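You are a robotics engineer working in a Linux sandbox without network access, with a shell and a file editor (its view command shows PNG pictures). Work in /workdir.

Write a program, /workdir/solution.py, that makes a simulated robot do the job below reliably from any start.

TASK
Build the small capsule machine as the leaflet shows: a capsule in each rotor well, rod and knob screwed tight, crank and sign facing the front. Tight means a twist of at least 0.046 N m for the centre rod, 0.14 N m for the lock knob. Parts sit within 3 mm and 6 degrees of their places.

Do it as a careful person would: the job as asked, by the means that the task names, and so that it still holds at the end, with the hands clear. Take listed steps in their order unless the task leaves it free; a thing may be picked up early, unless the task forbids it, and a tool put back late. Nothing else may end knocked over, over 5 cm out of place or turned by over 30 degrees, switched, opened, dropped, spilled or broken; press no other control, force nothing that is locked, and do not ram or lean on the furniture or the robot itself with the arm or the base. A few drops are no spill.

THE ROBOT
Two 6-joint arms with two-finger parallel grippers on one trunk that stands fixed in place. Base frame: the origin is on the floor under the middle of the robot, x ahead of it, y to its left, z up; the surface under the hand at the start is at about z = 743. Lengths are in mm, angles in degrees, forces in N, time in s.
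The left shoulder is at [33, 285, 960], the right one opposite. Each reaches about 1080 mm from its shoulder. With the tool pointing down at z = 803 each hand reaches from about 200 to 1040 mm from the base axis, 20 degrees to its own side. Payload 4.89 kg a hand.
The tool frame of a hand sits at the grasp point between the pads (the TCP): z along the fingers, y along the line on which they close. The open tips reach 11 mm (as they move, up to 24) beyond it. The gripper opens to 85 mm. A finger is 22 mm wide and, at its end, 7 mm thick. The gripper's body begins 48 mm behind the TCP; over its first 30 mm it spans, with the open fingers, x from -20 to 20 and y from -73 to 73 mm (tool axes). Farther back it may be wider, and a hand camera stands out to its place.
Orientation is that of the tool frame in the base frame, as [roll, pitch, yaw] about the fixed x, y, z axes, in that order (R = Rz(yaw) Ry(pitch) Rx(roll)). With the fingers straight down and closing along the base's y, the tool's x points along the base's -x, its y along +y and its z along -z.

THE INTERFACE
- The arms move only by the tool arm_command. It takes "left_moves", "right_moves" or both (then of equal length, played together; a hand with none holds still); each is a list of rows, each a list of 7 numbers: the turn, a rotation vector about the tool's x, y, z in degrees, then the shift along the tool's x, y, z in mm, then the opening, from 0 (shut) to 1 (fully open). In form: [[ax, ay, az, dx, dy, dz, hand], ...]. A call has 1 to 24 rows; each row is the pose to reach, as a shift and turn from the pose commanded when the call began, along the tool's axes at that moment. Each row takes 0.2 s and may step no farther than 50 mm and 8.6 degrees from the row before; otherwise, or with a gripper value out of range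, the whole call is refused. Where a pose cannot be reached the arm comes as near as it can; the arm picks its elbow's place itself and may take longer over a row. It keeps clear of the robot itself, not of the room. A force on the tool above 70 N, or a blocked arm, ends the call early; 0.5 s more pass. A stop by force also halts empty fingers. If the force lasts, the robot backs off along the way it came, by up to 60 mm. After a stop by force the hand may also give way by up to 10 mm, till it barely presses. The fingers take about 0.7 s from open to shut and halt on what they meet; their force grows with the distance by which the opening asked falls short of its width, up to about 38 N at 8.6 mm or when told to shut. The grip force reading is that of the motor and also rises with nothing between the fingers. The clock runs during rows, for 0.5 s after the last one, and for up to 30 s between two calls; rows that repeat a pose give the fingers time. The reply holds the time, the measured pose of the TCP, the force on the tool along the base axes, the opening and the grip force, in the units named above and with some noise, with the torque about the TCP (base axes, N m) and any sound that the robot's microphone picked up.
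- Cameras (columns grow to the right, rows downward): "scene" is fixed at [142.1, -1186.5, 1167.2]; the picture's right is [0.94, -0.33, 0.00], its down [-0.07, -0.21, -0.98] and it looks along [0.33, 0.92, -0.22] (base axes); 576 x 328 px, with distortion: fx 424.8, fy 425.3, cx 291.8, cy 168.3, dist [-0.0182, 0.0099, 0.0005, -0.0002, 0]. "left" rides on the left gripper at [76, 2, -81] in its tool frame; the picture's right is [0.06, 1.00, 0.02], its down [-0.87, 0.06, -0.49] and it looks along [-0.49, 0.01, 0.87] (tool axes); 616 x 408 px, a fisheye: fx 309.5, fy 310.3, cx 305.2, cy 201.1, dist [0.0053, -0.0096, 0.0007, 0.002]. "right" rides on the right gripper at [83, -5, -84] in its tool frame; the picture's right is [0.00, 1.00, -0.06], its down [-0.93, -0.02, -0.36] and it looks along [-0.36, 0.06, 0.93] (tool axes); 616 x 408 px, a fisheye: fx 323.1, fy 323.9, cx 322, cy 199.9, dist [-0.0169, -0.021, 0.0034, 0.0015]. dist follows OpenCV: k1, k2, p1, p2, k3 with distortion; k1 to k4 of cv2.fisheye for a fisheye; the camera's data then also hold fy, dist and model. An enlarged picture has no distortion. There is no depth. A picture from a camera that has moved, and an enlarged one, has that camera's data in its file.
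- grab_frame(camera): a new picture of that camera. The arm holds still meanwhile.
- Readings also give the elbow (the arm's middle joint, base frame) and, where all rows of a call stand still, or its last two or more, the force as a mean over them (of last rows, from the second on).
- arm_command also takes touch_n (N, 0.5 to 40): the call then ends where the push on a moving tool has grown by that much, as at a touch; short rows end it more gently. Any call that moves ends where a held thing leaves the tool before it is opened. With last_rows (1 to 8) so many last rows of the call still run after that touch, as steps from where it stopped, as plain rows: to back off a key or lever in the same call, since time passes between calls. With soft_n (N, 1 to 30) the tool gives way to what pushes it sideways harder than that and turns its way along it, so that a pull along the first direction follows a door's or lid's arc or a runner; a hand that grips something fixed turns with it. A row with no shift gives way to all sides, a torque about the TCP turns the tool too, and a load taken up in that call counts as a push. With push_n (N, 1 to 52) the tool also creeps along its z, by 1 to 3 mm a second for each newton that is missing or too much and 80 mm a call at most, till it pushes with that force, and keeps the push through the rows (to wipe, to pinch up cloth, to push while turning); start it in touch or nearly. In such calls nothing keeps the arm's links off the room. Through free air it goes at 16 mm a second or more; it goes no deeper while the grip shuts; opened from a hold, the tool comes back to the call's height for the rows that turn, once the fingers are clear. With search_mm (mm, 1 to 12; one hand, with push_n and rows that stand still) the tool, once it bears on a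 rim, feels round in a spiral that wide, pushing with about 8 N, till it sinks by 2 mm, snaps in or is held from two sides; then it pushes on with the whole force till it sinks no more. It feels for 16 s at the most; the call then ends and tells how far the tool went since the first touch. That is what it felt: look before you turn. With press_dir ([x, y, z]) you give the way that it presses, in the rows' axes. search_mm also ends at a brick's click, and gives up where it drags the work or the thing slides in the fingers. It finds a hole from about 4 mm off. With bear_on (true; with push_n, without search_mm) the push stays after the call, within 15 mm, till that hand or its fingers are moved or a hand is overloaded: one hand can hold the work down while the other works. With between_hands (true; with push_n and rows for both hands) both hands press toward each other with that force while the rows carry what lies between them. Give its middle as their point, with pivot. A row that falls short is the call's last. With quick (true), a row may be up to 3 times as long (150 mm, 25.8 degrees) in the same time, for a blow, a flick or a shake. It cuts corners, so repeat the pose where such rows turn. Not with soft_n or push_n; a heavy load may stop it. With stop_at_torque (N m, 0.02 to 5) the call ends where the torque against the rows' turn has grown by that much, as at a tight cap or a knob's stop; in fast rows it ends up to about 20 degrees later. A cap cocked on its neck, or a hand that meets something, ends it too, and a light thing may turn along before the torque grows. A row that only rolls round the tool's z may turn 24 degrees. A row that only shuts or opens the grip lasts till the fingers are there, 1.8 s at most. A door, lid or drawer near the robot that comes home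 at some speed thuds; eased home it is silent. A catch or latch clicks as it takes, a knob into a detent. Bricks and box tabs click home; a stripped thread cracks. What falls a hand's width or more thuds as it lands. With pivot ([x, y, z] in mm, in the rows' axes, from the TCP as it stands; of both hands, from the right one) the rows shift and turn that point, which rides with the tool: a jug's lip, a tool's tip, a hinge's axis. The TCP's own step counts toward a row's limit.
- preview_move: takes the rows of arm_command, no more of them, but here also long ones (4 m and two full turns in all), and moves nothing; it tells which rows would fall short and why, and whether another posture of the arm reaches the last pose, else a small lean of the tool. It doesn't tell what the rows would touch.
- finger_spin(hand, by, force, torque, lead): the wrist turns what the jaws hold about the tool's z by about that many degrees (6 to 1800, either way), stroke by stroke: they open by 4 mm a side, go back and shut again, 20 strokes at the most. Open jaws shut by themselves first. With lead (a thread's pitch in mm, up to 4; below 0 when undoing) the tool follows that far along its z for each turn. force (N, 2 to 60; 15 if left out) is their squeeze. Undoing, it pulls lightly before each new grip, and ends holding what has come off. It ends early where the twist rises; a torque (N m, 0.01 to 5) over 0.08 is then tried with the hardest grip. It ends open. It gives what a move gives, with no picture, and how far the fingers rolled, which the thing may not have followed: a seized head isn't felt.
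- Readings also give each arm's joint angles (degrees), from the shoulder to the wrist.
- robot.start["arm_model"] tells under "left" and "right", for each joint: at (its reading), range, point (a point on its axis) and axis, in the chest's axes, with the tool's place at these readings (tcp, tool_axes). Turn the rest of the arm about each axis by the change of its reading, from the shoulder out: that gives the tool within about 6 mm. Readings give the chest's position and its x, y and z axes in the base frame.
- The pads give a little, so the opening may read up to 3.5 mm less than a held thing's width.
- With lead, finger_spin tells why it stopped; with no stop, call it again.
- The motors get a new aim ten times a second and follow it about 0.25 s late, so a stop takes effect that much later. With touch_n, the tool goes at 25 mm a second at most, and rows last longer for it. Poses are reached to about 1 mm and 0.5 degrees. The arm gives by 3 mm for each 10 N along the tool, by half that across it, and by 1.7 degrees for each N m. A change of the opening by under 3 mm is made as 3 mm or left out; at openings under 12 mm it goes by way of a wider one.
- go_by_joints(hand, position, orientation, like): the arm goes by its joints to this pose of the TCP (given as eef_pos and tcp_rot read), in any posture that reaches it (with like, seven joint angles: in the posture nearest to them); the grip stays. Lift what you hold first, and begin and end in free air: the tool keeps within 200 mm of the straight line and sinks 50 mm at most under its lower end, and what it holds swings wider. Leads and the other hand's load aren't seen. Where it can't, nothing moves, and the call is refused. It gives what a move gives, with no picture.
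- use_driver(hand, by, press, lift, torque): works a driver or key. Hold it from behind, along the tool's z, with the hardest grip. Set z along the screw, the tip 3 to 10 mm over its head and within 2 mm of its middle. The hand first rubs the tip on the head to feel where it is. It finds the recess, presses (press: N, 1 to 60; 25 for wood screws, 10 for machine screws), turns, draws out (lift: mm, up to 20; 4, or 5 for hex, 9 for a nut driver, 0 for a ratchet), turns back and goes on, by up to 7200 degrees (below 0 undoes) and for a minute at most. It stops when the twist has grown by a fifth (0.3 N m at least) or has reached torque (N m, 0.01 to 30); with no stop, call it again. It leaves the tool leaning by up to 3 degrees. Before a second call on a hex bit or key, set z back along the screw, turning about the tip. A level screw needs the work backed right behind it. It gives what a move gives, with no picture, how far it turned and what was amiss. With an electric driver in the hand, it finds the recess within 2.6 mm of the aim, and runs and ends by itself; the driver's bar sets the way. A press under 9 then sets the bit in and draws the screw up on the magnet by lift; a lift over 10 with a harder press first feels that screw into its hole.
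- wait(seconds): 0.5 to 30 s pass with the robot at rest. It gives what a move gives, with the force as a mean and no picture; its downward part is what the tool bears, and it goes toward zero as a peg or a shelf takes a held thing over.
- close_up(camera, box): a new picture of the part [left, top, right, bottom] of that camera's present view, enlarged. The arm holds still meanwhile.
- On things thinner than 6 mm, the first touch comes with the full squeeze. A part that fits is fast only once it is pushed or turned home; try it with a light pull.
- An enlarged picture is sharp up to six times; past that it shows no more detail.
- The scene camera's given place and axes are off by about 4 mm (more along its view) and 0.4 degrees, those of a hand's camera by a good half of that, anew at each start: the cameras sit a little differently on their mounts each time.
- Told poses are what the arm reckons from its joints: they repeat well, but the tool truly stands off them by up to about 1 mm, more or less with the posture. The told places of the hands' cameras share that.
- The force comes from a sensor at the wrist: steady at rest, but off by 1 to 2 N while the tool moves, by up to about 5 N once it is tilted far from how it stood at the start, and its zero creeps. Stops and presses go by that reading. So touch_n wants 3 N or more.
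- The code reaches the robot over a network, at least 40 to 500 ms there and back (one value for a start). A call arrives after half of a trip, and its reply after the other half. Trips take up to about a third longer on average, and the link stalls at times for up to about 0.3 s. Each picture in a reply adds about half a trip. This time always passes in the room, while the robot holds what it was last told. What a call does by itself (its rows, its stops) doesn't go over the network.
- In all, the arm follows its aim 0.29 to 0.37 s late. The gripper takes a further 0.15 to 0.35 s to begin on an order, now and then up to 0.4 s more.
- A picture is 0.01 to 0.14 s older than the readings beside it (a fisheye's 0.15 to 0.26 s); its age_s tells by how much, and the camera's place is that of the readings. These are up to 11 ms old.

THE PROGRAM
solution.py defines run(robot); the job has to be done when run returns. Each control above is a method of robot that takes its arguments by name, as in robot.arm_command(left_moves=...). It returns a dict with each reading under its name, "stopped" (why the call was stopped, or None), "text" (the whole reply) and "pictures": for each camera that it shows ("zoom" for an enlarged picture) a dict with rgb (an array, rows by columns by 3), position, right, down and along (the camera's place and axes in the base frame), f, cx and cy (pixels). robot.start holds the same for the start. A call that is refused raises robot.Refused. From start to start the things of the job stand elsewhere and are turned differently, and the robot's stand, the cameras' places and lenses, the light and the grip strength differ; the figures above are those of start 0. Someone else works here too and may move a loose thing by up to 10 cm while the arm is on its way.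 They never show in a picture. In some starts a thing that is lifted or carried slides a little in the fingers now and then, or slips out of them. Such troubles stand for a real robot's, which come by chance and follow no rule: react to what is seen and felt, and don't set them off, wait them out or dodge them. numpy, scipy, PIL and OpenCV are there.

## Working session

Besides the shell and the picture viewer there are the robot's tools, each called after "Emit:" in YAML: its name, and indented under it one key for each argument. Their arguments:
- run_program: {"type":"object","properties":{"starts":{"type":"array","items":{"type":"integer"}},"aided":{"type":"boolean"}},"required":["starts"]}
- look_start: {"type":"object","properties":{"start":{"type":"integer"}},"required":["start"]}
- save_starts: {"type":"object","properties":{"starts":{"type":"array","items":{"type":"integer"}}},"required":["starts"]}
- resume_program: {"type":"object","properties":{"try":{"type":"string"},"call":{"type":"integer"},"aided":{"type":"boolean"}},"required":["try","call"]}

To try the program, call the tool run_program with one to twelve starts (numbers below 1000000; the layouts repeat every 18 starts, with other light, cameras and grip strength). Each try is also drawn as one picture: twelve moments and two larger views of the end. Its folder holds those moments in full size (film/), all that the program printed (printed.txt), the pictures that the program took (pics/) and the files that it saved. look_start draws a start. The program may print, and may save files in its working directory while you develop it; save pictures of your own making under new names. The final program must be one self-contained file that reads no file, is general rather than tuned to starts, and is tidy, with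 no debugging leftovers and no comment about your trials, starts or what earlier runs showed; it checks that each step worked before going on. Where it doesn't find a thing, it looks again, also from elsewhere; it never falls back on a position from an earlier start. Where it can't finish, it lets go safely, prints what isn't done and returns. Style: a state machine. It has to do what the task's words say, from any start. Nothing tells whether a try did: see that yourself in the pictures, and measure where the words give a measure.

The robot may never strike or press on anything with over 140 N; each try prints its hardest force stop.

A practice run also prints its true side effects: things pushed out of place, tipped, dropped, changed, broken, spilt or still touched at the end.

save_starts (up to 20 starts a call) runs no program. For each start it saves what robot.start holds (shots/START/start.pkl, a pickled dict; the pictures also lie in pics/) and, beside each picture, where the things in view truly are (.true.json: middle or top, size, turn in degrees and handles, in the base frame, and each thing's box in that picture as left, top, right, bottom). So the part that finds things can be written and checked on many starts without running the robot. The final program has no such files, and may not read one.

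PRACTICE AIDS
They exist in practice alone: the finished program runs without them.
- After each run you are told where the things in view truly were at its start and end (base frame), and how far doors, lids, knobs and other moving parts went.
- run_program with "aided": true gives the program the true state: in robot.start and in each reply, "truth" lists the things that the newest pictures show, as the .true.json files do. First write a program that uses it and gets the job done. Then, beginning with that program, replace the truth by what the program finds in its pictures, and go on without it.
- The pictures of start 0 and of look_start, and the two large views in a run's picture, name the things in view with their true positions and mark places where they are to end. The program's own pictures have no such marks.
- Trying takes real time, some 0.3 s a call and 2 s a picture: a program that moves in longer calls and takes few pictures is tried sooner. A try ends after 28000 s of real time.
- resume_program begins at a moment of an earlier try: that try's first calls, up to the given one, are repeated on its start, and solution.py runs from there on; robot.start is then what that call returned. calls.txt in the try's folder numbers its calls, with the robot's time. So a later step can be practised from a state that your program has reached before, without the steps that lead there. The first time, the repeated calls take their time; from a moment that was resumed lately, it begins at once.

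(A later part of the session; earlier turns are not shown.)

```bash
cd /workdir && cat src/e_find.py
```

```text
# ---------------------------------------------------------------- finding things on the table

CELL = 2.5
LAYER = 4.0
TABLE_WIDTH, TABLE_DEPTH = 1290, 700
SKY = 1e5 * Z
CHANCE = 0.2  # the merit that a shape may get where there is no such thing
SCATTER = 150.0  # how far a part that falls is likely to get


def likeness(view, colour):
    """How much each pixel looks like a colour."""
    strength, hue = cv2.cartToPolar(view.tint[..., 0], view.tint[..., 1], angleInDegrees=True)
    return (np.clip(3 - 2 * np.abs(wrap(hue - colour.hue)) / colour.leeway, 0, 1)
            * np.clip(1 + np.minimum(strength - colour.least, colour.most - strength) / 8, 0, 1))


class Chart:
    """Several views laid onto level planes over a part of the table."""

    def __init__(self, views, table, low, high):
        self.views, self.table, self.layers = views, table, {}
        ticks = [np.arange(a, b, CELL, dtype=np.float32) for a, b in zip(low[:2], high[:2])]
        self.cells = np.stack(np.meshgrid(*ticks, [table], indexing="ij"), -1)[:, :, 0]

    def laid(self, view, image, height):
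        """The image on the plane at a height, and how much each cell of it counts."""
        knots = self.cells[::4, ::4] + height * Z
        pixels, trust = (cv2.warpAffine(np.float32(values), 4 * np.eye(2, 3), self.cells.shape[1::-1],
                                        borderMode=cv2.BORDER_REPLICATE)
                         for values in (view.pixels(knots), unit(view.eye - knots)[..., 2] ** 6))
        return (cv2.remap(image, pixels, None, cv2.INTER_LINEAR, borderMode=cv2.BORDER_REPLICATE),
                cv2.remap(view.clear, pixels, None, cv2.INTER_NEAREST) * trust)

    def mean(self, laid):
        return sum(image * weight for image, weight in laid) / (0.05 + sum(weight for _, weight in laid))

    def layer(self, index):
        """The edges at one height, as the cosine and the sine of twice their normal's angle."""
        if index not in self.layers:
            laid = []
            for view in self.views:
                image, weight = self.laid(view, view.smooth, index * LAYER)
                yy, xx, xy = slope_products(image)
                laid.append((np.array([xx - yy, 2 * xy]) / (xx + yy + 25 + 4 * view.noise ** 2), weight))
            self.layers[index] = [cv2.GaussianBlur(half, (0, 0), 0.6) for half in self.mean(laid)]
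        return self.layers[index]

    def colour(self, body):
        height, size = 1.3 * body.middle[2] - 0.3 * body.bottom - self.table, int(body.radius / CELL) + 1
        laid = [self.laid(view, likeness(view, COLOURS[body.name]), height) for view in self.views]
        return cv2.blur(self.mean(laid), (size, size))

    def peaks(self, group, allowed, count):
        """The motions over the table that bring a group of bodies to its likeliest places."""
        centre, points, tangents = group[0].middle * (1, 1, 0) + self.table * Z, [], []
        for body in group:
            rows = body.shape.edges(body.local(SKY))
            world, along = body.world(rows[:, :3]), rows[:, 3:] @ body.pose[:3, :3].T
            hidden = [other.hides(world, SKY) for other in group] + [np.abs(along[:, 2]) > 0.95]
            hidden += [world[:, 2] > self.table + 30] * (body.name == "leaflet")
            points.append(world[~np.any(hidden, 0)] - centre)
            tangents.append(along[~np.any(hidden, 0)])
        rows = thinned(np.c_[np.vstack(points), np.vstack(tangents)], 120)
        reach = length(rows[:, :2]).max()
        pad, (height, width) = int(reach / CELL) + 2, allowed.shape
        levels = np.rint(rows[:, 2] / LAYER).astype(int)
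        layers = {level: [np.pad(half, pad) for half in self.layer(level)] for level in set(levels)}
        top, top_angle = np.zeros((2, height, width), np.float32)
        for angle in np.arange(0, 360, np.degrees(1.6 * CELL / reach)):
            score, turned = np.zeros((height, width), np.float32), carry(turn(Z, angle), rows.reshape(-1, 2, 3))
            for (point, tangent), level in zip(turned, levels):
                i, j = pad + np.rint(point[:2] / CELL).astype(int)
                normal = 2 * np.radians(heading(tangent) + 90)
                for half, factor in zip(layers[level], (np.cos(normal), np.sin(normal))):
                    cv2.scaleAdd(half[i:i + height, j:j + width], factor / len(rows), score, score)
            top_angle[score > top], top = angle, np.maximum(top, score)
        top = top * allowed * (0.15 + self.colour(group[0]) if group[0].name in COLOURS else 1)
        motions = []
        while len(motions) < count and top.max() > 0:
            cell = np.unravel_index(top.argmax(), top.shape)
            motions.append(pose(self.cells[cell]) @ turn(Z, top_angle[cell]) @ pose(-centre))
            top[length(self.cells - self.cells[cell]) < 20] = 0
        return motions


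def table_borders(views, table):
    """The edges of the table, where the wood ends: rows of an outward normal and a distance."""
    chart = Chart(views, table, (330, -1200), (1400, 1200))
    steps, wood = [], []
    for view in views:
        tint, weight = chart.laid(view, view.tint, 0)
        seen = cv2.erode(weight, np.ones((7, 7)))[::2, ::2] > 0.003
        typical = np.median(tint[(weight > 0.3) & (length(tint) > 15) & (tint[..., 0] > 0)], 0)
        share = cv2.GaussianBlur(np.clip(tint @ typical / (typical @ typical), 0, 1), (0, 0), 1)
        steps.append((-np.dstack(np.gradient(share))[::2, ::2], seen[..., None]))
        wood.append((length(tint[::2, ::2] - typical) < 0.35 * length(typical), seen))
    steps, wood, cells = chart.mean(steps), chart.mean(wood), chart.cells[::2, ::2]

    def border(angle):
        """How much like the table's edge each line across a direction is, in steps of 5 mm from the base."""
        normal = turn(Z, angle)[:3, 0]
        bins = np.rint(np.maximum(cells @ normal, 0) / 5).astype(int).ravel()
        step = np.convolve(np.bincount(bins, (steps @ normal[:2]).ravel(), 400), (1, 2, 2, 2, 1), "same")
        beyond = np.roll(np.cumsum(np.bincount(bins, wood.ravel(), 400)[::-1])[::-1], -3)
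        return np.where(np.arange(400) > 60, step - beyond / 15, -np.inf)

    def outline(angle):
        far, left, right = (border(angle + side) for side in (0, 90, -90))
        span = TABLE_WIDTH // 5
        sides = left[:span] + right[span:0:-1]
        ahead, aside = 5 * far.argmax(), 5 * sides.argmax()
        normals = [turn(Z, angle + side)[:3, 0] for side in (0, 90, -90, 180)]
        return far.max() + sides.max(), np.c_[normals, (ahead, aside, TABLE_WIDTH - aside, TABLE_DEPTH - ahead)]

    return best(map(outline, range(-40, 41)))[1]


def resting(body, tilt, table):
    """The body lying on the table with a tilt about its x."""
    body = body.moved(turn(X, tilt))
    return body.moved(shift(z=table - body.bottom) @ body.pose)


def colour_share(views, patches, screens=()):
    """The share of the visible points of the patches (points, colour) that show their colour."""
    samples = [lookup(likeness(view, colour), view.pixels(points[view.shows(points, screens)]))
               for view in views for points, colour in patches]
    return float(np.concatenate([[0.3] * 3, *samples]).mean())


def merit(views, group, screens):
    """How well edges and colours bear out a group of bodies: about 0.5 where it truly is."""
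    body, screens = group[0], [*group, *screens]
    result = max(edge_support(views, member, np.zeros((1, 3)), 1.5, screens)[0] for member in group)
    if body.name in COLOURS:
        result *= min(1.0, 0.3 + 1.5 * colour_share(views, [(thinned(body.skin, 400), COLOURS[body.name])], screens))
    marks = [replace(body, shape=mark) for mark in TELLTALES.get(body.name, ()) if body.pose[2, 2] < 0.7]
    result *= 0.6 + min((edge_support(views, mark, np.zeros((1, 3)), 1.0, screens)[0] for mark in marks
                         if any(len(view.edges(mark, screens)) >= 12 for view in views)), default=0.4)
    patches = [(member.world(patch.skin(4)), colour) for member in group
               for patch, colour in PATCHES.get(member.name, ())]
    return result * (0.5 + 0.7 * colour_share(views, patches, screens) if patches else 1)


def flips(body, any_face):
    """The motions that lay a resting body on any other face, or only on one on which it looks much the same."""
    pairs = TILTS.get(body.name, ())
    for tilts in [sum(pairs, ())] if any_face else pairs:
        for now, then in itertools.permutations(tilts, 2):
            if abs(wrap(body.tilt - now)) < 10:
                flip = about(body.middle, turn(Z, 180) @ turn(body.pose[:3, 0], then - now))
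                yield shift(z=body.bottom - body.moved(flip @ body.pose).bottom) @ flip


def overlap(body, things):
    skin = body.skin
    return -min(thing.distance(skin, 5) for thing in things)


def propped(body, things):
    """A copy of the body, tipped just enough to lie on the things that are in its way, if that can be done."""
    in_holder = body.name in HOLDERS and body.pose[2, 2] > 0.7
    for angle, axis in () if in_holder else itertools.product(range(0, 50, 3), ring(16)):
        tipped = body.moved(about(body.middle, turn(axis, angle)) @ body.pose)
        tipped.pose = shift(z=body.bottom - tipped.bottom) @ tipped.pose
        if overlap(tipped, things) < 1.5:
            return tipped
    return replace(body)


def leans(body):
    """Whether the body lies otherwise than it would on a level top."""
    return all(body.pose[2, :3] @ turn(X, tilt)[2, :3] < 0.999 for tilt in sum(TILTS.get(body.name, ()), (0,)))


def settle(views, group, screens, reach, tolerance, spread=(0.5, 0, 0, 20), turns=None, flip_odds=0.8, any_face=False,
           fallen=False):
    """Copies of a resting group with their merits: fitted as it lies and in its look-alike poses.

    Of two faces, one is rated down if it has fewer edges to show, or if far fewer of them are found.
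    A part that has fallen may lean on another thing.
    """
    body, faces, shares = group[0], [], {}
    centre = body.world((body.shape.solids[0].low + body.shape.solids[0].high) / 2)
    centre[2] = body.bottom
    nudges = turns_about(Z, np.arange(-2, 3) * np.degrees(1.5 * tolerance / body.radius))
    others = [screen for screen in screens if screen not in group]

    def laid_on(copies, leeway, guesses):
        freedom = Freedom(dict.fromkeys(copies, pose(centre)), (reach, reach, *leeway))
        shares[copies[0]] = search(views, copies, freedom, guesses, grid(reach, tolerance / 1.3), others, tolerance, 2)
        return merit(views, copies, others), copies[0]

    def fitted(motion):
        level = laid_on([member.moved(motion @ member.pose) for member in group], spread, nudges)
        if fallen and overlap(level[1], others) > -3:
            tips = [guess for axis in ring(8) for guess in turns_about(axis, [8])]
            tipped = laid_on([propped(level[1], others)], (2, 7, 7, 20), nudges + tips)
            return best([level, tipped]) if leans(tipped[1]) else level
        return level

    for flip in (np.eye(4), *flips(body, any_face)):
        tipped = abs(body.pose[2, 2]) > 0.99 > abs((flip @ body.pose)[2, 2])
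        angles = range(0, 360, 20) if tipped else turns or LOOK_ALIKE.get(body.name, (0,))
        rated = [fitted(about(centre, turn(Z, angle)) @ flip) for angle in angles]
        faces.append((1 + sum(len(view.edges(best(rated)[1], others)) for view in views), rated))
    most, surest = max(count for count, _ in faces), 0.01 + max(shares[best(rated)[1]] for _, rated in faces)
    return [((flip_odds if face else 1) * min(rating, CHANCE + (rating - CHANCE) * count / most)
             * min(1.0, 0.25 + shares[candidate] / surest), candidate)
            for face, (count, rated) in enumerate(faces) for rating, candidate in rated]


def best(rated):
    return max(rated, key=lambda entry: entry[0], default=(0.0, None))


class Finder:
    """Finds the things on the table in a set of views."""

    def __init__(self, views, room):
        self.views, self.room = views, room
        far, left, right, near = room.borders[:, :3] * room.borders[:, 3:]
        corners = [end + side for end in (far, near) for side in (left, right)]
        self.chart = Chart(views, room.table, np.min(corners, 0) - 50 * X, np.max(corners, 0))

    def footprint(self, thing):
        local = thing.local(self.chart.cells + (thing.middle[2] - self.room.table) * Z)
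        return ((local > thing.shape.low) & (local < thing.shape.high)).all(-1)

    def free_cells(self):
        cells = self.chart.cells
        allowed = (cells @ self.room.borders[:, :3].T < self.room.borders[:, 3] - (0, 0, 15, 5)).all(-1)
        for thing in self.room.things:
            if thing.name == "leaflet":
                local = thing.local(cells)
                allowed &= (np.abs(local[..., 0]) > thing.shape.high[0]) | (local[..., 1] < 0)
            else:
                allowed &= ~self.footprint(thing)
        return allowed

    def views_of(self, body):
        views = [view for view in self.views if view.shows(thinned(body.skin, 30), self.room.things).mean() > 0.4]
        return sorted(views, key=lambda view: view.grain(body.middle))[:4]

    def rate(self, group, *settings, fallen=False):
        return best(settle(self.views_of(group[0]), group, self.room.things, *(settings or (5.0, 2.0)), fallen=fallen))

    def within(self, cells, group, count, *settings, fallen=False):
        return [self.rate([body.moved(motion @ body.pose) for body in group], *settings, fallen=fallen)
                for motion in self.chart.peaks(group, cells, count)]

    def own_merit(self, rating, body):
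        """The rating, lowered to what the edges bear out that no known thing accounts for."""
        screens = self.room.things + [replace(thing, shape=Wireframe(thing.shape)) for thing in self.room.things]
        return min(rating, merit(self.views_of(body), [body], screens))

    def lying(self, model, cells, height, count, fallen):
        """Where the model may lie on a level top, with the ratings."""
        return [(self.own_merit(rating, body) * (0.85 if rank or leans(body) else 1), body)
                for rank, tilts in enumerate(TILTS.get(model.name, [(0,)]))
                for rating, body in self.within(cells, [resting(model, tilts[0], height)], count, fallen=fallen)]

    def add(self, name, count, lost_at=None, seats=()):
        """Add up to so many things of a kind to the room; one that was lost may also lie on another or on a seat."""
        room, (holder, places), lost = self.room, HOLDERS.get(name, ("", ())), lost_at is not None
        model, wanted = room.model(name), len(room.named(name)) + count
        slots = [thing.pose @ pose(np.array(place) * thing.scale) for thing in room.named(holder) for place in places]
        rated = [self.rate([model.moved(slot)], 3.0, 2.0, fallen=lost) for slot in (*slots, *seats)]
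        rated = [(self.own_merit(rating, body) if name == "sign" else rating, body) for rating, body in rated]
        likely = [body for _, body in rated]

        def promise(entry):
            rating, body = entry
            misses = sum(miss.name == name and length(miss.middle - body.middle) < 20
                         and abs(miss.pose[2, 2] - body.pose[2, 2]) < 0.3 for miss in room.misses)
            expected = length((body.middle - lost_at)[:2]) < SCATTER if lost else body in likely
            return rating * 0.6 ** misses * (1.25 if expected else 1)

        def accept(least):
            for rating, body in sorted(rated, key=promise, reverse=True):
                known = room.named(name)
                if rating > least and len(known) < wanted and all(length(body.middle - k.middle) > 20 for k in known):
                    room.things.append(body)
            return len(room.named(name)) == wanted

        least = 0.17 if name in ("rod", "sign") else CHANCE if lost else 0.25
        if lost:
            near = length((self.chart.cells - lost_at)[..., :2]) < SCATTER
            rated += self.lying(model, self.free_cells() & near, room.table, 3, True)
            rated += self.lying(model, self.free_cells() & ~near, room.table, count + 1, True)
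            for thing in [thing for thing in room.things if thing.name in TOPS]:
                rated += self.lying(model, self.footprint(thing), thing.world(TOPS[thing.name] * Z)[2], 1, True)
        elif not accept(least):
            rated += self.lying(model, self.free_cells(), room.table, count + 1, False)
        accept(least)
        log('find', name, sorted((round(m, 2), round(b.tilt), round(b.bottom - room.table)) for m, b in rated)[::-1][:count + 3])  #D

    def leaflet(self):
        model, rated = resting(Body(SHAPES["leaflet"], np.eye(4), 1.0, "leaflet"), -25, self.room.table), []
        for motion in self.chart.peaks([model], self.free_cells(), 12):
            body = model.moved(motion @ model.pose)
            if body.pose[0, 1] < 0:
                body.pose = about(body.pose[:3, 3], turn(Z, 180)) @ body.pose
            if colour_share(self.views, [(thinned(body.skin, 400), TEAL)]) > 0.01:
                freedom = Freedom({body: pose(body.pose[:3, 3])}, (30, 30, 3, 0, 0, 5, 0.1))
                guesses = [np.r_[np.zeros(6), growth] for growth in np.arange(-0.1, 0.07, 0.02)]
                offsets = np.outer(np.arange(-40, 41, 4), body.pose[:3, 0])
                search(self.views, [body], freedom, guesses, offsets, tolerance=6.0, tries=1)
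                rated.append((merit(self.views, [body], ()), body))
        return best(rated)
```

```bash
cd /workdir && cat src/f_room.py
```

```text
# ---------------------------------------------------------------- free space

def ball_gap(a, b):
    return (length(a[:, None, :3] - b[:, :3]) - a[:, None, 3] - b[:, 3]).min()


def hand_balls(hand, tool):
    centres = [(0, 0, -10), (0, 0, -65), (0, 0, -140), hand.told_mount[:3, 3] + (6, 0, -16)]
    return np.c_[carry(tool, centres), (62, 75, 45, 32)]


ARM_MARGIN = 25.0


class Room:
    """The table, the things on it, and the ways that are free among them."""

    def __init__(self, hands, table):
        self.hands, self.table, self.scale, self.things = hands, table, 1.0, []
        self.machine = {}  # the things that are built so far, with their poses in the housing's frame
        self.borders = None  # far, left, right and near; walls stand at the first two
        self.misses = []  # things that a close look did not bear out

    def named(self, name):
        return [thing for thing in self.things if thing.name == name]

    def loose(self, name):
        return [thing for thing in self.named(name) if thing not in self.machine]

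    def built(self, name):
        return [body for body in self.machine if body.name == name]

    def model(self, name):
        return Body(SHAPES[name], np.eye(4), self.scale, name)

    def forget(self, name):
        self.things = [thing for thing in self.things if thing.name != name]
        self.machine = {body: seat for body, seat in self.machine.items() if body.name != name}

    def but(self, changes):
        """A copy of the room with some things replaced by others, or gone where the other is None."""
        room = copy.copy(self)
        room.things = [changes.get(thing, thing) for thing in self.things if changes.get(thing, thing)]
        room.machine = {changes.get(body, body): seat for body, seat in self.machine.items()}
        return room

    def cloud(self, *left_out):
        """Points on all things but those left out; the machine counts as one thing."""
        if any(thing in self.machine for thing in left_out):
            left_out += tuple(self.machine)
        return np.vstack([np.zeros((0, 3))] + [thing.skin for thing in self.things if thing not in left_out])

    def gap(self, hand, tool, width, cloud, load=None):
        """The least distance from the hand, its arm and its load to the points, the walls and the table."""
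        body, links = hand.body(tool, width), hand.links(tool)
        corners = body.world([corner for s in body.shape.solids for corner in itertools.product(*zip(s.low, s.high))])
        balls, walls = np.vstack(links[1:]), self.borders[:2]
        gaps = [body.distance(cloud, 30), 2 + 2 * (corners[:, 2].min() - self.table),
                (walls[:, 3] - balls[:, :3] @ walls[:, :3].T - balls[:, 3:]).min() - 15,
                (walls[:, 3] - corners @ walls[:, :3].T).min() - 15,
                (balls[:, 2] - balls[:, 3]).min() - self.table - 10,
                2 * ball_gap(hand_balls(hand, tool)[1:], np.vstack(links[:2]))]
        high = cloud[cloud[:, 2] > (balls[:, 2] - balls[:, 3]).min() - 40]
        if len(high):
            gaps.append(ball_gap(balls, np.c_[high[::3], np.full(len(high[::3]), 10)]))
        if load is not None:
            gaps += [load.distance(cloud, 30), load.bottom - self.table]
        return min(gaps)

    def arm_gap(self, hand, tool, other_tool=None):
        other = hand.other
        other_tool = other.pose if other_tool is None else other_tool
        return ball_gap(np.vstack([*hand.links(tool), hand_balls(hand, tool)]),
                        np.vstack([*other.links(other_tool), hand_balls(other, other_tool)]))

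    def allows(self, hand, tool, width, cloud, margin):
        return hand.reaches(tool, reserve=8) and self.gap(hand, tool, width, cloud) > margin

    def route(self, hand, goal):
        """The corners of the lowest free way to the goal, or None."""
        start, cloud, width = hand.aim, self.cloud(hand.load), max(hand.width, hand.opening)

        def gaps(tool):
            load = hand.load and hand.load.moved(tool @ hand.hold)
            return np.array([self.gap(hand, tool, width, cloud, load), self.arm_gap(hand, tool)])

        ends = [(tool[:3, 3], gaps(tool) - 1.5) for tool in (start, goal)]

        def passes(tool, margin):
            needed = np.min([gap + margin / 70 * length(tool[:3, 3] - end) for end, gap in ends]
                            + [(margin, ARM_MARGIN)], 0)
            near_end = min(length(tool[:3, 3] - end) for end, _ in ends) < 30
            return (hand.bends if near_end else hand.reaches)(tool, reserve=-9) and (gaps(tool) > needed).all()

        def corner(tool, height, pull):
            return pose(unit((hand.base - tool[:3, 3]) * (1, 1, 0)) * pull + Z * max(0.0, height - tool[2, 3])) @ tool

        ways, top = [[goal]], max(start[2, 3], goal[2, 3])
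        for pull, rise in itertools.product((0, -100, 90, -220, 200), (15, 50, 100, 160, 230, 300)):
            ways.append([corner(start, top + rise, pull), corner(goal, top + rise, pull), goal])
            if pull:
                ways.append([shift(z=30) @ start, *ways[-1][:2], shift(z=30) @ goal, goal])
        for tool, lean in itertools.product((start, goal), (45, 90, 0)):
            outward = turn(Z, heading(tool[:3, 3] - hand.base)) @ turn(Y, -lean) @ POINTING_DOWN
            ways.append([hand.rolled(pose(tool[:3, 3]) @ outward, hand.roll(tool)), goal])
        for margin, way in itertools.product((20, 8, 2), ways):
            if all(passes(tool, margin) for a, b in zip([start] + way, way) for tool in hand.path(a, b, 25, 12)):
                return way
        return None

    def places(self, body, count):
        """Poses in which the body could rest clear of the other things: roomy spots near the middle come first."""
        spots = grid(450, 20) + (600, 0, self.table)
        foot = np.r_[body.middle[:2], body.bottom if body.pose[2, 2] < 0.99 else body.pose[2, 3]]
        reach = length((body.skin - foot)[:, :2]).max()
        space = KDTree(self.cloud(body)[:, :2]).query(spots[:, :2])[0] - reach
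        inside = (self.borders[:, 3] - spots @ self.borders[:, :3].T - (100, 100, 100, 30)).min(1) - reach
        cost = length(spots[:, :2] - (540, 0)) - 3 * np.minimum(space, 70)
        cost[(space < 6) | (inside < 0)] = np.inf
        poses = []
        for _ in range(count):
            if np.isfinite(cost.min()):
                spot = spots[cost.argmin()]
                cost[length(spots - spot) < 70] = np.inf
                poses += [pose(spot) @ turn(Z, angle) @ pose(-foot) @ body.pose
                          for angle in sorted(range(-150, 181, 30), key=abs)]
        return poses

    def first_allowed(self, hand, tools):
        cloud = self.cloud(hand.load)
        return next((tool for tool in tools if self.allows(hand, tool, FULL_WIDTH, cloud, 25)), None)

    def parking(self, hand):
        tools = [hand.rolled(pose((hand.base[0] + 320, aside * hand.base[1], self.table + 330)) @ POINTING_DOWN, 0)
                 for aside in np.arange(1.0, 0.1, -0.1)]
        tool = self.first_allowed(hand, tools)
        return tools[-1] if tool is None else tool

    def viewpoints(self, hand, target, cost, distances, dips, keep_from=()):
        """The free tool poses from which the camera sees the target, by their cost(azimuth, dip, distance)."""
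        cloud, outward = self.cloud(), heading(target - hand.base)
        options = itertools.product(outward + np.arange(-150, 151, 15), dips, distances)
        for azimuth, dip, distance in sorted(options, key=lambda o: cost(*o) + abs(o[0] - outward) / 200):
            tool = hand.looking(target, distance, azimuth, dip)
            eye = (tool @ hand.mount)[:3, 3]
            if (self.allows(hand, tool, FULL_WIDTH, cloud, 25)
                    and not any(leaflet.hides(target[None], eye)[0] for leaflet in self.named("leaflet"))
                    and all(self.arm_gap(hand, tool, other) > ARM_MARGIN + 20 for other in keep_from)):
                yield tool


# ---------------------------------------------------------------- planning

BACK_OFF = 55.0
STAND_OFF = 140.0
LIFT = 35.0
SET_DOWN = np.array([LIFT * Z, 10 * Z, 0 * Z])
MARGINS = (8.0, 3.0, 0.7)
MEETING_SPOTS = ([(500, 320), (600, 320), (700, 320)], [(400, 440), (500, 440)], [(400, 520), (500, 520)])  # ahead, up


@dataclass
class Plan:
    """How one hand takes a part and where it brings it: to its seat on a base, to the other hand or to the table."""

    part: Body
    hand: Hand
    grasp: Grasp
    opening: float = 0.0
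    base: Body = None
    seat: np.ndarray = None
    way: np.ndarray = None
    onward: "Plan" = None  # the plan of the hand that takes the part over

    def tool(self, at):
        """The tool's pose with the part at a pose."""
        return at @ inverse(self.hold)

    def hold(self):
        return self.grasp.hold(self.part.scale)

    @property
    def width(self):
        return self.grasp.width * self.part.scale

    def stations(self):
        """The part's poses along its way in."""
        origin = self.base.pose if self.base else np.eye(4)
        return [origin @ pose(offset) @ self.seat for offset in self.way]


def first(options):
    return next((option for option in options if option is not None), None)


def free_seats(room, step):
    """The part that the step builds on, and the places on it that are still empty."""
    base = room.built(step.base)[0]
    taken = [base.local(body.pose[:3, 3]) for body in room.built(step.part)]
    return base, [np.array(seat) * room.scale for seat in step.seats if all(length(seat - t) > 10 for t in taken)]


def fitting_grasps(step):
    """The grasps with which a part can be fitted: screws are held along their axis."""
    return [grasp for grasp in GRASPS[step.part] if grasp.tips[2, 2] < (-0.999 if step.torque else -0.7)]


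def takings(room, part, margin, goal, hands=None, grasps=None):
    """The ways in which the fingers get round the part, the handiest for bringing it to a goal first."""
    cloud, skin, parked = room.cloud(part), part.skin, {hand: room.parking(hand.other) for hand in room.hands}
    plans = [Plan(part, hand, grasp) for hand in hands or room.hands for grasp in grasps or GRASPS[part.name]]

    def cost(plan):
        take, put, hand = plan.tool(part.pose), plan.tool(goal), plan.hand
        return plan.grasp.cost + 4 * hand.stretch(take) + 2 * hand.stretch(put) ** 4 + abs(hand.roll(take)) / 150

    for plan in sorted((plan for plan in plans if plan.tool(part.pose)[2, 2] < 0.4), key=cost):
        tool = plan.tool(part.pose)
        poses = [tool @ shift(z=-back) for back in (0, BACK_OFF / 2, BACK_OFF)] + [shift(z=LIFT) @ tool]
        opening = first(width for width in np.minimum(FULL_WIDTH, (plan.width + 18, plan.width + 10))
                        if all(room.allows(plan.hand, p, width, cloud, margin) for p in poses)
                        and plan.hand.body(tool, width).distance(skin) > 0.7)
        if (opening and room.allows(plan.hand, tool, plan.width, cloud, -0.9)
                and all(room.arm_gap(plan.hand, shift(z=up) @ tool, parked[plan.hand]) > 15 for up in (0, 130))):
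            yield replace(plan, opening=opening)


def putting(room, plan, seats, margin, spare=0.0):
    """The plan with the first seat that the hand gets to, cut short by up to the spare length where it would touch."""
    hand, part, back = plan.hand, plan.part, unit(plan.way[-2] - plan.way[-1])
    cloud, others = room.cloud(part), room.cloud(part, plan.base)
    for seat, short in itertools.product(seats, np.arange(0, spare + 0.1, 2)):
        cut = replace(plan, seat=seat, way=np.vstack([plan.way[:-1], plan.way[-1] + short * back]))
        tools = [plan.tool(station) for station in cut.stations()[::-1]]
        tools.append(tools[0] @ shift(z=-LIFT))
        if (all(hand.reaches(tool, reserve=8) for tool in tools)
                and all(room.gap(hand, tool, plan.width + extra, cloud) > 0.7 for tool in tools for extra in (9, 0))
                and all(hand.body(tool, plan.width + 9).distance(others) > margin for tool in tools)
                and all(part.moved(station).distance(others) > margin for station in cut.stations())):
            return cut
    return None


def seating(room, plan, step, margin, roll=0.0, count=None):
    """The plan with a free seat of the step, tried in the order in which the hand's roll is nearest, or None."""
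    base, places = free_seats(room, step)
    plan = replace(plan, base=base, way=np.array(step.way) * plan.part.scale)
    seats = sorted((pose(place) @ turn(Z, angle) for place in places for angle in step.turns),
                   key=lambda seat: abs(plan.hand.roll(plan.tool(base.pose @ seat)) - roll))
    return putting(room, plan, seats[:count], margin, step.spare)


def fitting(room, part, step, margins=MARGINS):
    """The handiest plan that brings the part straight to a seat, or None."""
    base, places = free_seats(room, step)
    return first(seating(room, plan, step, margin, 0.7 * plan.hand.roll(plan.tool(part.pose))) for margin in margins
                 for plan in takings(room, part, margin, base.pose @ pose(places[0]), grasps=fitting_grasps(step)))


def can_fit(room, part, step, margin):
    """Whether a hand could bring the part in, however it had taken it."""
    return any(seating(room, Plan(part, hand, grasp), step, margin, count=1)
               for hand in room.hands for grasp in fitting_grasps(step))


def shiftings(room, body, count, margins=MARGINS):
    """Plans that put the body down at other places on the table, one for each place."""
    plans = next(filter(None, (list(takings(room, body, margin, body.pose)) for margin in margins)), [])
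    plans = [plan for hand in room.hands for plan in [plan for plan in plans if plan.hand is hand][:6]]
    parked = {hand: room.parking(hand.other) for hand in room.hands}
    for place in room.places(body, count) if plans else ():
        if plan := first(putting(room, replace(plan, way=SET_DOWN), [place], 5.0) for plan in plans
                         if room.arm_gap(plan.hand, plan.tool(place), parked[plan.hand]) > 15):
            yield plan


def meeting(room, plan, offers, spots):
    """The plan with the easiest pose in the air at which the other hand takes the part over by one of the offers."""
    giver, options, cloud = plan.hand, [], room.cloud(plan.part)
    across = unit((giver.other.base - giver.base) * (1, 1, 0))

    def strain(hand, tool):
        raised, sideways = tool[2, 2] + 1, tool[:3, 2] @ hand.wrist_axes(tool)[1]
        return raised ** 2 + 2 * sideways ** 4 + (hand.roll(tool) / 250) ** 2 + (hand.stretch(tool) - 0.6) ** 2

    for azimuth, dip, roll in itertools.product(range(-45, 46, 15), (-40, -20, 0, 22, 45, 67), range(0, 360, 30)):
        axes = turn(Z, heading(across) + azimuth) @ turn(Y, dip - 90) @ POINTING_DOWN @ turn(Z, roll)
        for offer in offers:
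            along = offer.tool(axes @ plan.hold)[:3, 2]
            for ahead, height in spots if along[2] < 0.36 and along @ across < 0.1 else ():
                at = shift(ahead, 0, room.table + height) @ axes @ plan.hold
                if all(p.hand.reaches(p.tool(at) @ shift(z=-STAND_OFF), reserve=22) for p in (plan, offer)):
                    options.append((sum(strain(p.hand, p.tool(at)) for p in (plan, offer)), at, offer))
    for _, at, offer in sorted(options, key=lambda option: option[0]):
        if all(room.allows(p.hand, p.tool(at) @ shift(z=-back), p.opening, cloud, 20)
               and room.arm_gap(p.hand, p.tool(at) @ shift(z=-STAND_OFF), q.tool(at)) > 10
               for p, q in ((plan, offer), (offer, plan)) for back in (STAND_OFF, 0)):
            return replace(plan, seat=at, way=np.zeros((1, 3)), onward=offer)
    return None


def handing_over(room, part, step, holds=None):
    """A plan in which one hand takes the part as it lies, or holds it, and the other takes it over and fits it."""
    offers = [Plan(part, hand, grasp, min(FULL_WIDTH, grasp.width * part.scale + 18))
              for hand in room.hands for grasp in fitting_grasps(step)]
    offers = list(filter(None, (seating(room, offer, step, MARGINS[-1], count=4) for offer in offers)))
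    for plan in holds or (plan for margin in MARGINS for hand in room.hands
                          for plan in itertools.islice(takings(room, part, margin, part.pose, [hand]), 3)):
        giver = np.vstack([plan.hand.body(plan.tool(part.pose), plan.width + extra).skin for extra in (0, 9)])
        gaps = [(min(offer.hand.body(offer.tool(part.pose), width).distance(giver, 10)
                     for width in (offer.width, offer.opening)), offer)
                for offer in offers if offer.hand is not plan.hand]
        roomy = [offer for gap, offer in gaps if gap > max(1.5, 0.7 * best(gaps)[0])][:6]
        if met := first(meeting(room, plan, roomy, spots) for spots in MEETING_SPOTS):
            return met
    return None


def awkwardness(room, steps, most):
    """How much moving about the steps would need before their parts can go in, counted up to the most."""
    count = 0
    for step in steps:
        part = first(room.loose(step.part))
        if count < most and part and room.built(step.base) and not room.built(step.part):
            if step.part not in ("capsule", "guard"):
                if not can_fit(room, part, step, 12.0):
                    count += 9
                elif not fitting(room, part, step, margins=(3.0,)):
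                    count += {"knob": 0, "plate": 2, "rod": 3, "sign": 3}.get(step.part, 1)
            base, places = free_seats(room, step)
            seated = part.moved(base.pose @ pose(places[0]))
            room = room.but({part: seated})
            room.machine[seated] = None
    return count


def housing_move(room, steps):
    """A plan that stands the housing where the rest of the job is handier, or None."""
    handiest, least = None, awkwardness(room, steps, 30)
    log('awkward', least)  #D
    for plan in shiftings(room, room.built("housing")[0], 5) if least > 1 else ():
        moved = {body: body.moved(plan.seat @ seat) for body, seat in room.machine.items()}
        count = awkwardness(room.but(moved), steps, least)
        if count < least:
            handiest, least = plan, count
            log('  better', count, plan.seat[:2, 3], heading(plan.seat[:3, 0]))  #D
        if least <= 1:
            break
    return handiest


def relay(room, part, step, onward):
    """A plan that puts the part down where the onward planner can deal with it, or None."""
    for plan in shiftings(room, part, 6 if onward is fitting else 2):
        there = part.moved(plan.seat)
        if onward(room.but({part: there}), there, step):
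            return plan
    return None


def clearing(room, part, step):
    """A plan that moves another part out of the way of this one, or None."""
    def free(trial):
        return can_fit(trial, part, step, 5.0) and first(takings(trial, part, MARGINS[-1], part.pose))

    def distance(thing):
        return min(length(thing.middle - body.middle) - thing.radius for body in (part, *room.machine))

    others = [thing for thing in room.things if thing.name in GRASPS and thing not in (part, *room.machine)]
    for thing in sorted(others, key=distance) if not free(room) else ():
        for plan in shiftings(room, thing, 8) if free(room.but({thing: None})) else ():
            if free(room.but({thing: thing.moved(plan.seat)})):
                return plan
    return None


@dataclass
class Tipping:
    """The tool poses that swing the cover about a hinge on the table, with one finger under its opposite edge."""

    hand: Hand
    hinge: np.ndarray
    radius: float
    roll: float
    opening: float

    def tool(self, angle):
        tips = self.hinge @ turn(Y, angle) @ shift(-self.radius, 0, 5) @ turn(Y, 90 + max(0, 45 - angle))
        tool = tips @ turn(Z, self.roll) @ shift(z=-tip_reach(self.opening))
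        return shift(z=max(0.0, self.hinge[2, 3] + 1 - self.hand.body(tool, self.opening).bottom)) @ tool

    def low_way(self):
        """In under the edge and half way up, while the cover only rests on the finger."""
        before = pose(-25 * self.hinge[:3, 0]) @ self.tool(0)
        return [shift(z=LIFT) @ before, before, *map(self.tool, (0, 20, 33, 45))]

    def high_way(self):
        """From half way up to upright, while the jaws are shut."""
        return [self.tool(angle) for angle in (45, 60, 75, 90)]

    def hanging(self):
        return pose(15 * Z - 0.6 * self.radius * self.hinge[:3, 0]) @ self.tool(90)


def flipping(room, part):
    """For a cover that lies upside down: how to tip it up, and how to lay it down turned round. Otherwise None."""
    if part.name != "cover" or part.pose[2, 2] > -0.9:
        return None
    cloud, half, foot = room.cloud(part), part.shape.high[0] * part.scale, pose((*part.middle[:2], part.bottom))
    hinges = [foot @ turn(Z, heading(part.pose[:3, 0]) + side) @ shift(half + 12) for side in SQUARE]
    pairs = [(Tipping(hand, hinge, 2 * half - 8, roll, 28), Tipping(hand, hinge, 2 * half - 20, -roll, 40))
             for hand, hinge, roll in itertools.product(room.hands, hinges, (90, -90))]
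    pairs.sort(key=lambda pair: unit(pair[0].hand.base - part.middle) @ pair[0].hinge[:3, 0])
    return first(pair for pair in pairs
                 if all(room.allows(move.hand, tool, move.opening, cloud, 2)
                        and room.arm_gap(move.hand, tool, room.parking(move.hand.other)) > 15
                        for move in pair for tool in (*move.low_way(), *move.high_way(), move.hanging())))


SHOVING_WIDTH = 6.0


def strokes(room, body, way, reach):
    """Hands with the tool poses at which the nearly shut fingers stand over, behind and at the end of a push."""
    cloud, skin = room.cloud(body), body.skin
    behind = body.middle - way * ((body.middle - skin) @ way).max()
    height = room.table + (40 if body in room.machine else 1.2)
    leans = [np.zeros(3), *(20 * ring(8)), *(40 * ring(8))]
    for lean, roll, hand in itertools.product(leans, (0, 180, 90, -90), room.hands):
        tool = pose(behind) @ turn(Z, heading(way)) @ turn(lean, 1) @ turn(Z, roll) @ POINTING_DOWN
        tool = tool @ shift(z=-tip_reach(SHOVING_WIDTH))
        tool = pose((height - hand.body(tool, SHOVING_WIDTH).bottom) * Z - 20 * way) @ tool
        tools = [tool @ shift(z=-BACK_OFF)] + [pose(along * way) @ tool for along in np.linspace(0, reach + 8, 5)]
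        if (all(room.allows(hand, tool, SHOVING_WIDTH, cloud, 1.5) for tool in tools)
                and all(hand.body(tool, SHOVING_WIDTH).distance(room.cloud()) > 2 for tool in tools[:2])
                and room.arm_gap(hand, tools[0], room.parking(hand.other)) > 15):
            yield hand, *tools[:2], tools[-1]


def shove(room, part, step):
    """A hemmed-in part, or the machine beside it, with a stroke that slides it so far that the part can be fitted."""
    axes = room.built("housing")[0].pose[:3, :3].T
    options = [(list(room.machine), way) for way in (axes[0], -axes[0], -axes[1])]
    options += [([part], way) for way in ring(16, *axes[:2]) if part.bottom < room.table + 5]
    for reach, (group, way) in itertools.product((40, 75, 110, 150), options):
        cloud = room.cloud(group[0])
        stages = [{body: body.moved(pose(along * way) @ body.pose) for body in group}
                  for along in np.linspace(0, reach, 8)]
        gaps = [min(body.distance(cloud, 9) for body in stage.values()) for stage in stages]
        after, there = room.but(stages[-1]), stages[-1].get(part, part)
        inside = (room.borders[:, 3] - stages[-1][group[0]].skin @ room.borders[:, :3].T).min()
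        if min(gaps) > gaps[0] - 1 and inside > 30:
            flips_there = flipping(after, there)
            if flips_there or first(takings(after, there, MARGINS[-1], there.pose)):
                stroke = first(strokes(room, group[0], way, reach))
                if stroke and (flips_there or fitting(after, there, step) or handing_over(after, there, step)):
                    return group, *stroke
    return None


def plans_for(room, steps, may_move_housing):
    """What could be done next toward the first of the steps, the simplest first; None where it cannot."""
    step = steps[0]
    parts = room.loose(step.part)
    if may_move_housing and len(room.machine) == 1:
        yield housing_move(room, steps)
    yield from (fitting(room, part, step) for part in parts)
    yield from (clearing(room, part, step) for part in parts)
    yield from (relay(room, part, step, fitting) for part in parts if part.name not in ("rod", "sign"))
    yield from (handing_over(room, part, step) for part in parts)
    yield from (relay(room, part, step, handing_over) for part in parts)
    if not room.built("rotor"):
        yield housing_move(room, steps)
```

```bash
cd /workdir && cat src/z_dev.py build.py dev/ld.py dev/t36.py dev/x_built.py dev/ok.py dev/lg.sh
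```

```text
# ======== development harness
import pickle, time, traceback
np.set_printoptions(precision=2, suppress=True, linewidth=200)
_LOG = []; _KEEP = []; _N = [0, 0.0, time.time()]; _JOB = []; _TRUTH = {}
NAMES = {'machine housing': 'housing', 'prize scoop': 'scoop', 'coin plate': 'plate', 'capsule rotor': 'rotor', 'mini capsule': 'capsule', 'rotor guard': 'guard', 'capsule hopper': 'hopper', 'hopper cover': 'cover', 'header sign': 'sign', 'centre rod': 'rod', 'lock knob': 'knob', 'slotted holder': 'sign holder', 'capsule holder': 'capsule holder', 'leaflet': 'leaflet'}
def _fmt(a):
    if isinstance(a, (float, np.floating)): return f'{a:.3f}' if abs(a) < 2 else f'{a:.1f}'
    if isinstance(a, dict): return '{' + ' '.join(f'{k}:{_fmt(v)}' for k, v in a.items()) + '}'
    if isinstance(a, np.ndarray): return '[' + ' '.join(f'{v:.2f}' for v in a.ravel()) + ']'
    if isinstance(a, (list, tuple)): return '(' + ' '.join(map(_fmt, a)) + ')'
    return str(a)
def log(*a):
    line = f'{_N[0]:3d} {_N[1]:5.0f}s {time.time() - _N[2]:4.0f}r ' + ' '.join(map(_fmt, a))
    _LOG.append(line)
    if not _JOB: print(line)
def delta(a, b):
    d = inverse(a) @ b
    return np.r_[d[:3, 3], rotation_vector(d)]
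def overlay(view, bodies, screens=()):
    im = np.ascontiguousarray(view.rgb).copy()
    for i, b in enumerate(bodies):
        for u in view.pixels(b.world(view.edges(b, screens)[:, :3])):
            cv2.circle(im, tuple(np.round(u * 16).astype(int).tolist()), 12, (255, 0, 0) if i == len(bodies) - 1 else (0, 255, 0), -1, cv2.LINE_AA, 4)
    return im[::-1, ::-1]
def shot(tag, views, bodies, screens=()):
    if _JOB: cv2.imwrite(f'o{_N[0]:03d}_{tag}.jpg', np.hstack([cv2.resize(overlay(v, bodies, screens), (616, 616)) for v in views])[..., ::-1])
def keep(tag, views):
    if not _JOB: return
    job = _JOB[0]
    _KEEP.append(dict(tag=tag, call=_N[0], views=[dict(pic={k: v for k, v in w.picture.items() if k != 'rgb'}, jpg=cv2.imencode('.jpg', w.rgb, [cv2.IMWRITE_JPEG_QUALITY, 97, cv2.IMWRITE_JPEG_SAMPLING_FACTOR, cv2.IMWRITE_JPEG_SAMPLING_FACTOR_444])[1], hand=w.hand.name, hands=w.hands_state) for w in views],
                      things=[(t.name, t.pose.copy(), t.scale, t in job.room.machine, bool(job.plan) and t is job.part) for t in job.room.things], table=job.room.table,
                      mounts=[h.mount_error.copy() for h in job.rig.hands], truth=_TRUTH.get('last')))
_view_init = View.__init__
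def _vi(self, picture, hand, hands):
    _view_init(self, picture, hand, hands); self.picture = picture; self.hands_state = [(h.pose.copy(), h.width) for h in hands]
View.__init__ = _vi
_call = Rig.call
def _c(self, control, **kw):
    _N[0] += 1
    r = _call(self, control, **kw)
    _N[1] = r.get('clock', _N[1])
    if r.get('truth'): _TRUTH['last'] = r['truth']
    extra = [l.replace('the force on the tool changed by as much as was asked; the commanded pose now lies on the row\'s line, as far along as the tool got', 'touch') for l in r['text'].split('\n') if not l.startswith(('left_', 'right_', 'chest', 'clock', 'left joints', 'right joints', 'taken', 'head pan')) and 'of its own' not in l]
    if extra: log('   >', control, extra)
    return r
Rig.call = _c
def truth_body(t, scale):
    name = NAMES[t['name']]; shape = SHAPES[name]
    F = pose(t['centre']) @ turn(Z, t['yaw']) @ turn(X, t['tilt'])
    if name == 'leaflet':
        return Body(shape, F @ shift(0, -t['size'][1] / 2 + 3, -t['size'][2] / 2) @ turn(X, -25), t['size'][0] / 430, name)
    mid = {'housing': (0, -3.8, 56.4), 'plate': (0, -11, 26), 'knob': (0, 0, 10.5), 'rod': (0, 0, 46.8)}.get(name, shape.middle)
    return Body(shape, F @ pose(-np.array(mid) * scale), scale, name)
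def audit(job):
    log('things', ' '.join(f"{t.name.replace(' ', '_')}:{t.middle[0]:.0f},{t.middle[1]:.0f},{t.middle[2] - job.room.table:.0f}/{heading(t.pose[:3, 0]):.0f}" for t in job.room.things if t not in job.room.machine))
    if not _JOB: return
    ims = [cv2.resize(overlay(v, job.room.things, job.room.things), (616, 408)) for v in job.views[-8:]]
    cv2.imwrite(f'survey{_N[0]:03d}.jpg', np.vstack([np.hstack(ims[i:i + 2]) for i in range(0, len(ims) - 1, 2)])[..., ::-1])
import io
_STATES = []
def _named(job):
    d = {('shape', k): v for k, v in SHAPES.items()}; d['robot'] = job.rig.robot; d['job'] = job
    d.update({('step', i): v for i, v in enumerate(STEPS)}); d.update({('state', v.name): v for v in State})
    d.update({('grasp', k, i): g for k, v in GRASPS.items() for i, g in enumerate(v)})
    d.update({('class', k): v for k, v in globals().items() if isinstance(v, type) and v.__module__ == Job.__module__})
    return d
def mark(job):
    log('--', job.state.name, job.steps[0].part if job.steps else '')
    if not _JOB: return
    ids = {id(v): k for k, v in _named(job).items()}; f = io.BytesIO()
    class P(pickle.Pickler):
        def persistent_id(self, o): return 'view' if isinstance(o, View) else ids.get(id(o))
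    P(f).dump({k: v for k, v in job.__dict__.items() if k != 'handlers'}); _STATES.append((_N[0], job.state.name, f.getvalue()))
def restore(job, blob):
    named = _named(job)
    class U(pickle.Unpickler):
        def persistent_load(self, k): return named.get(k)
    job.__dict__.update(U(io.BytesIO(blob)).load())
    r = job.room; r.__dict__.setdefault('misses', [])
    for h in r.hands: h.__dict__.setdefault('first_joints', [10, 10, 0, 95, 105, 90, 10])
    if r.borders is not None and len(r.borders) == 3: r.borders = np.vstack([r.borders, (0, 0, 0, 700) - r.borders[0]])
def run(robot):
    if RESUME:
        import base64, zlib, types
        first, _N[0], blob = pickle.loads(zlib.decompress(base64.b64decode(RESUME)))
        start = dict(first['start'], pictures={h: dict(p, rgb=np.zeros((408, 616, 3), np.uint8)) for h, p in first['pics'].items()})
        job = Job(types.SimpleNamespace(start=start)); job.rig.robot = robot; restore(job, blob); _KEEP.append(first)
    else:
        job = Job(robot)
        _KEEP.append(dict(tag='start', start={k: v for k, v in robot.start.items() if k != 'pictures'}, pics={h: {k: v for k, v in robot.start['pictures'][h].items() if k != 'rgb'} for h in HANDS}))
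    _JOB.append(job); _N[2] = time.time()
    if ONLY is not None: job.steps = [s for s in job.steps if s.part in ONLY]
    try:
        job.run()
    except Exception:
        log(traceback.format_exc()); print(traceback.format_exc()[-300:])
    log('end; left to do:', [s.part for s in job.steps], 'cpu', time.process_time())
    open('log.txt', 'w').write('\n'.join(_LOG) + '\n')
    pickle.dump(_KEEP, open('keep.pkl', 'wb')); pickle.dump(_STATES, open('states.pkl', 'wb'))
"""build.py [final | offline | only=a,b | resume=RUNDIR:CALL | extra=FILE]: joins src/ into solution.py (and dev/sol.py)."""
import glob,sys,pickle,zlib,base64
fs=sorted(glob.glob('/workdir/src/[a-y]_*.py')); src=''.join(open(f).read() for f in fs)
opt=dict(a.split('=') for a in sys.argv if '=' in a); resume=None
if 'resume' in opt:
    d,n=opt['resume'].split(':'); d=glob.glob(f'/workdir/runs/{d}*')[0]
    st=[s for s in pickle.load(open(d+'/states.pkl','rb')) if s[0]==int(n)][0]; print('resume',d,st[:2])
    resume=base64.b64encode(zlib.compress(pickle.dumps((pickle.load(open(d+'/keep.pkl','rb'))[0],st[0],st[2])))).decode()
dev=src+f"\nONLY = {opt['only'].split(',') if 'only' in opt else None}\nRESUME = {resume!r}\n"+open('/workdir/src/z_dev.py').read()
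open('/workdir/dev/sol.py','w').write(dev)
if 'extra' in opt: dev+=open(opt['extra']).read()
if 'final' in sys.argv: out=''.join(l for l in src.splitlines(True) if not l.rstrip().endswith('#D'))
else: out=dev
if 'offline' not in sys.argv: open('/workdir/solution.py','w').write(out)
compile(out,'solution.py','exec')
"""Rebuild a Job from a run's keep.pkl."""
from sol import *
import glob
class R:
    Refused=Exception
@functools.lru_cache(maxsize=1)
def load(run):
    d=glob.glob(f'/workdir/runs/{run}*')[0]
    return pickle.load(open(d+'/keep.pkl','rb'))
def job_at(K,e):
    r=R(); s=K[0]
    r.start=dict(s['start']); r.start['pictures']={h:dict(p,rgb=np.zeros((408,616,3),np.uint8) if 'shape' not in p else np.zeros(p['shape'],np.uint8)) for h,p in s['pics'].items()}
    job=Job(r); job.room.table=e['table']; job.room.things=[]; job.room.machine={}
    for n,p,sc,m,ispart in e['things']:
        b=Body(SHAPES[n],p.copy(),sc,n); job.room.things.append(b)
        if n=='housing': job.housing=b
        if m: job.room.machine[b]=None
        if ispart: job.plan=Plan(b,None,None)
    job.room.machine={b:inverse(job.housing.pose)@b.pose for b in sorted(job.room.machine or [job.housing],key=lambda b:b.name!='housing')}
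    for h,m in zip(job.rig.hands,e['mounts']): h.mount_error=m
    views=[]
    for v in e['views']:
        for h,(p,w) in zip(job.rig.hands,v['hands']): h.pose=h.aim=p; h.width=h.opening=w
        views.append(View(dict(v['pic'],rgb=cv2.imdecode(v['jpg'],1)),job.rig.hands[HANDS.index(v['hand'])],job.rig.hands))
    return job,views
def state_at(run,call,name=None):
    d=glob.glob(f'/workdir/runs/{run}*')[0]; K=load(run); job,_=job_at(K,dict(table=743,things=[],mounts=[],views=[]))
    st=[s for s in pickle.load(open(d+'/states.pkl','rb')) if s[0]<=call and name in (None,s[1])][-1]; restore(job,st[2]); return job,K
from ld import *
import sys,os
for d in sys.argv[1:]:
    K=load(d); n=0
    for e in K[1:]:
        if e['tag']!='survey' or not any(t[0]=='housing' for t in e['things']): continue
        n+=1
        if n>2: break
        job,_=state_at(d,e['call']-1,'SURVEY'); borders=job.room.borders
        job,views=job_at(K,e); room=job.room; room.borders=borders; lm=job.landmarks(); room.things=room.named('leaflet'); f=Finder(views,room)
        out=[]
        for motion in f.chart.peaks(lm,f.free_cells(),1):
            g=[b.moved(motion@b.pose) for b in lm]
            r=settle(f.views_of(g[0]),g,room.things,5.0,2.0)
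            out+=sorted((abs(round(wrap(heading(b.pose[:3,0])-heading(job.housing.pose[:3,0])))),round(float(m),2)) for m,b in r)
        print(d,e['call'],len(lm),round(heading(job.housing.pose[:3,0])),out,flush=True)

_restore = restore
def restore(job, blob):
    _restore(job, blob); _N[0] = 263
    job.rig.call('wait', seconds=0.5)
    for h in job.rig.hands: h.rest()
    job.housing.pose = shift(583, 37, job.room.table) @ turn(Z, -139)
    for _ in range(10):
        job.place_machine(job.housing.pose); base, places = free_seats(job.room, job.step)
        job.tick_off(job.room.model(job.step.part), job.room.machine[base] @ pose(places[0]))
    job.place_machine(job.housing.pose)
    job.last_held = job.room.model('cover').moved(shift(800, -90, 900)); job.visits[State.GRIP] = job.visits[State.RECOVER] = 1
    job.state = State.SURVEY; job.room.things = job.room.named("leaflet") + list(job.room.machine)
"""ok.py RUNPREFIX: troubles and twist per run"""
import sys,glob,re
for d in sorted(glob.glob(f'/workdir/runs/{sys.argv[1]}*')):
    L=open(d+'/log.txt').read().split('\n'); out=[]
    for i,l in enumerate(L):
        w=l.split()
        if 'TROUBLE' in l or ' search ' in l or 'heard: thud' in l or 'crack' in l or 'Traceback' in l: out.append(w[0]+' '+' '.join(w[3:])[:70])
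        if ' plan ' in l and ' seat ' not in l: out.append(w[0]+' move '+w[4])
    tw=[]; prev=None
    for l in L:
        if re.search(r'r twist ',l): prev=l.split()[4]
        elif 'RELEASE' in l and prev: tw.append(prev); prev=None
    hov=min((max(float(x) for x in re.search(r'hover \((.*?)\)',l)[1].split()),l.split()[0]) for l in L if 'r hover' in l)
    sh=min((float(re.search(r'\) (\S+)',l)[1]),l.split()[0]) for l in L if 'r hover' in l)
    se=min((float(l.split()[5]),l.split()[4]) for l in L if 'SEATED' in l)
    print(d[-8:],'tw',tw,'hov',hov,sh,'seat',se,'|',' | '.join(out),'|',L[-2].split('r ',1)[1][:60])
#!/bin/bash
# lg.sh RUN FROM TO : compact log
awk -v a=${2:-0} -v b=${3:-9999} '$1+0>=a && $1+0<=b' /workdir/runs/$1*/log.txt | grep -v "r -- " | sed -E 's/^ *([0-9]+) +[0-9]+s +[0-9]+r +/\1 /; s/-0\.00/0/g; s/0\.00/0/g; s/(0\.[0-9][0-9])0/\1/g; s/([ :\[-])0\./\1./g' | cut -c1-${4:-200}
```

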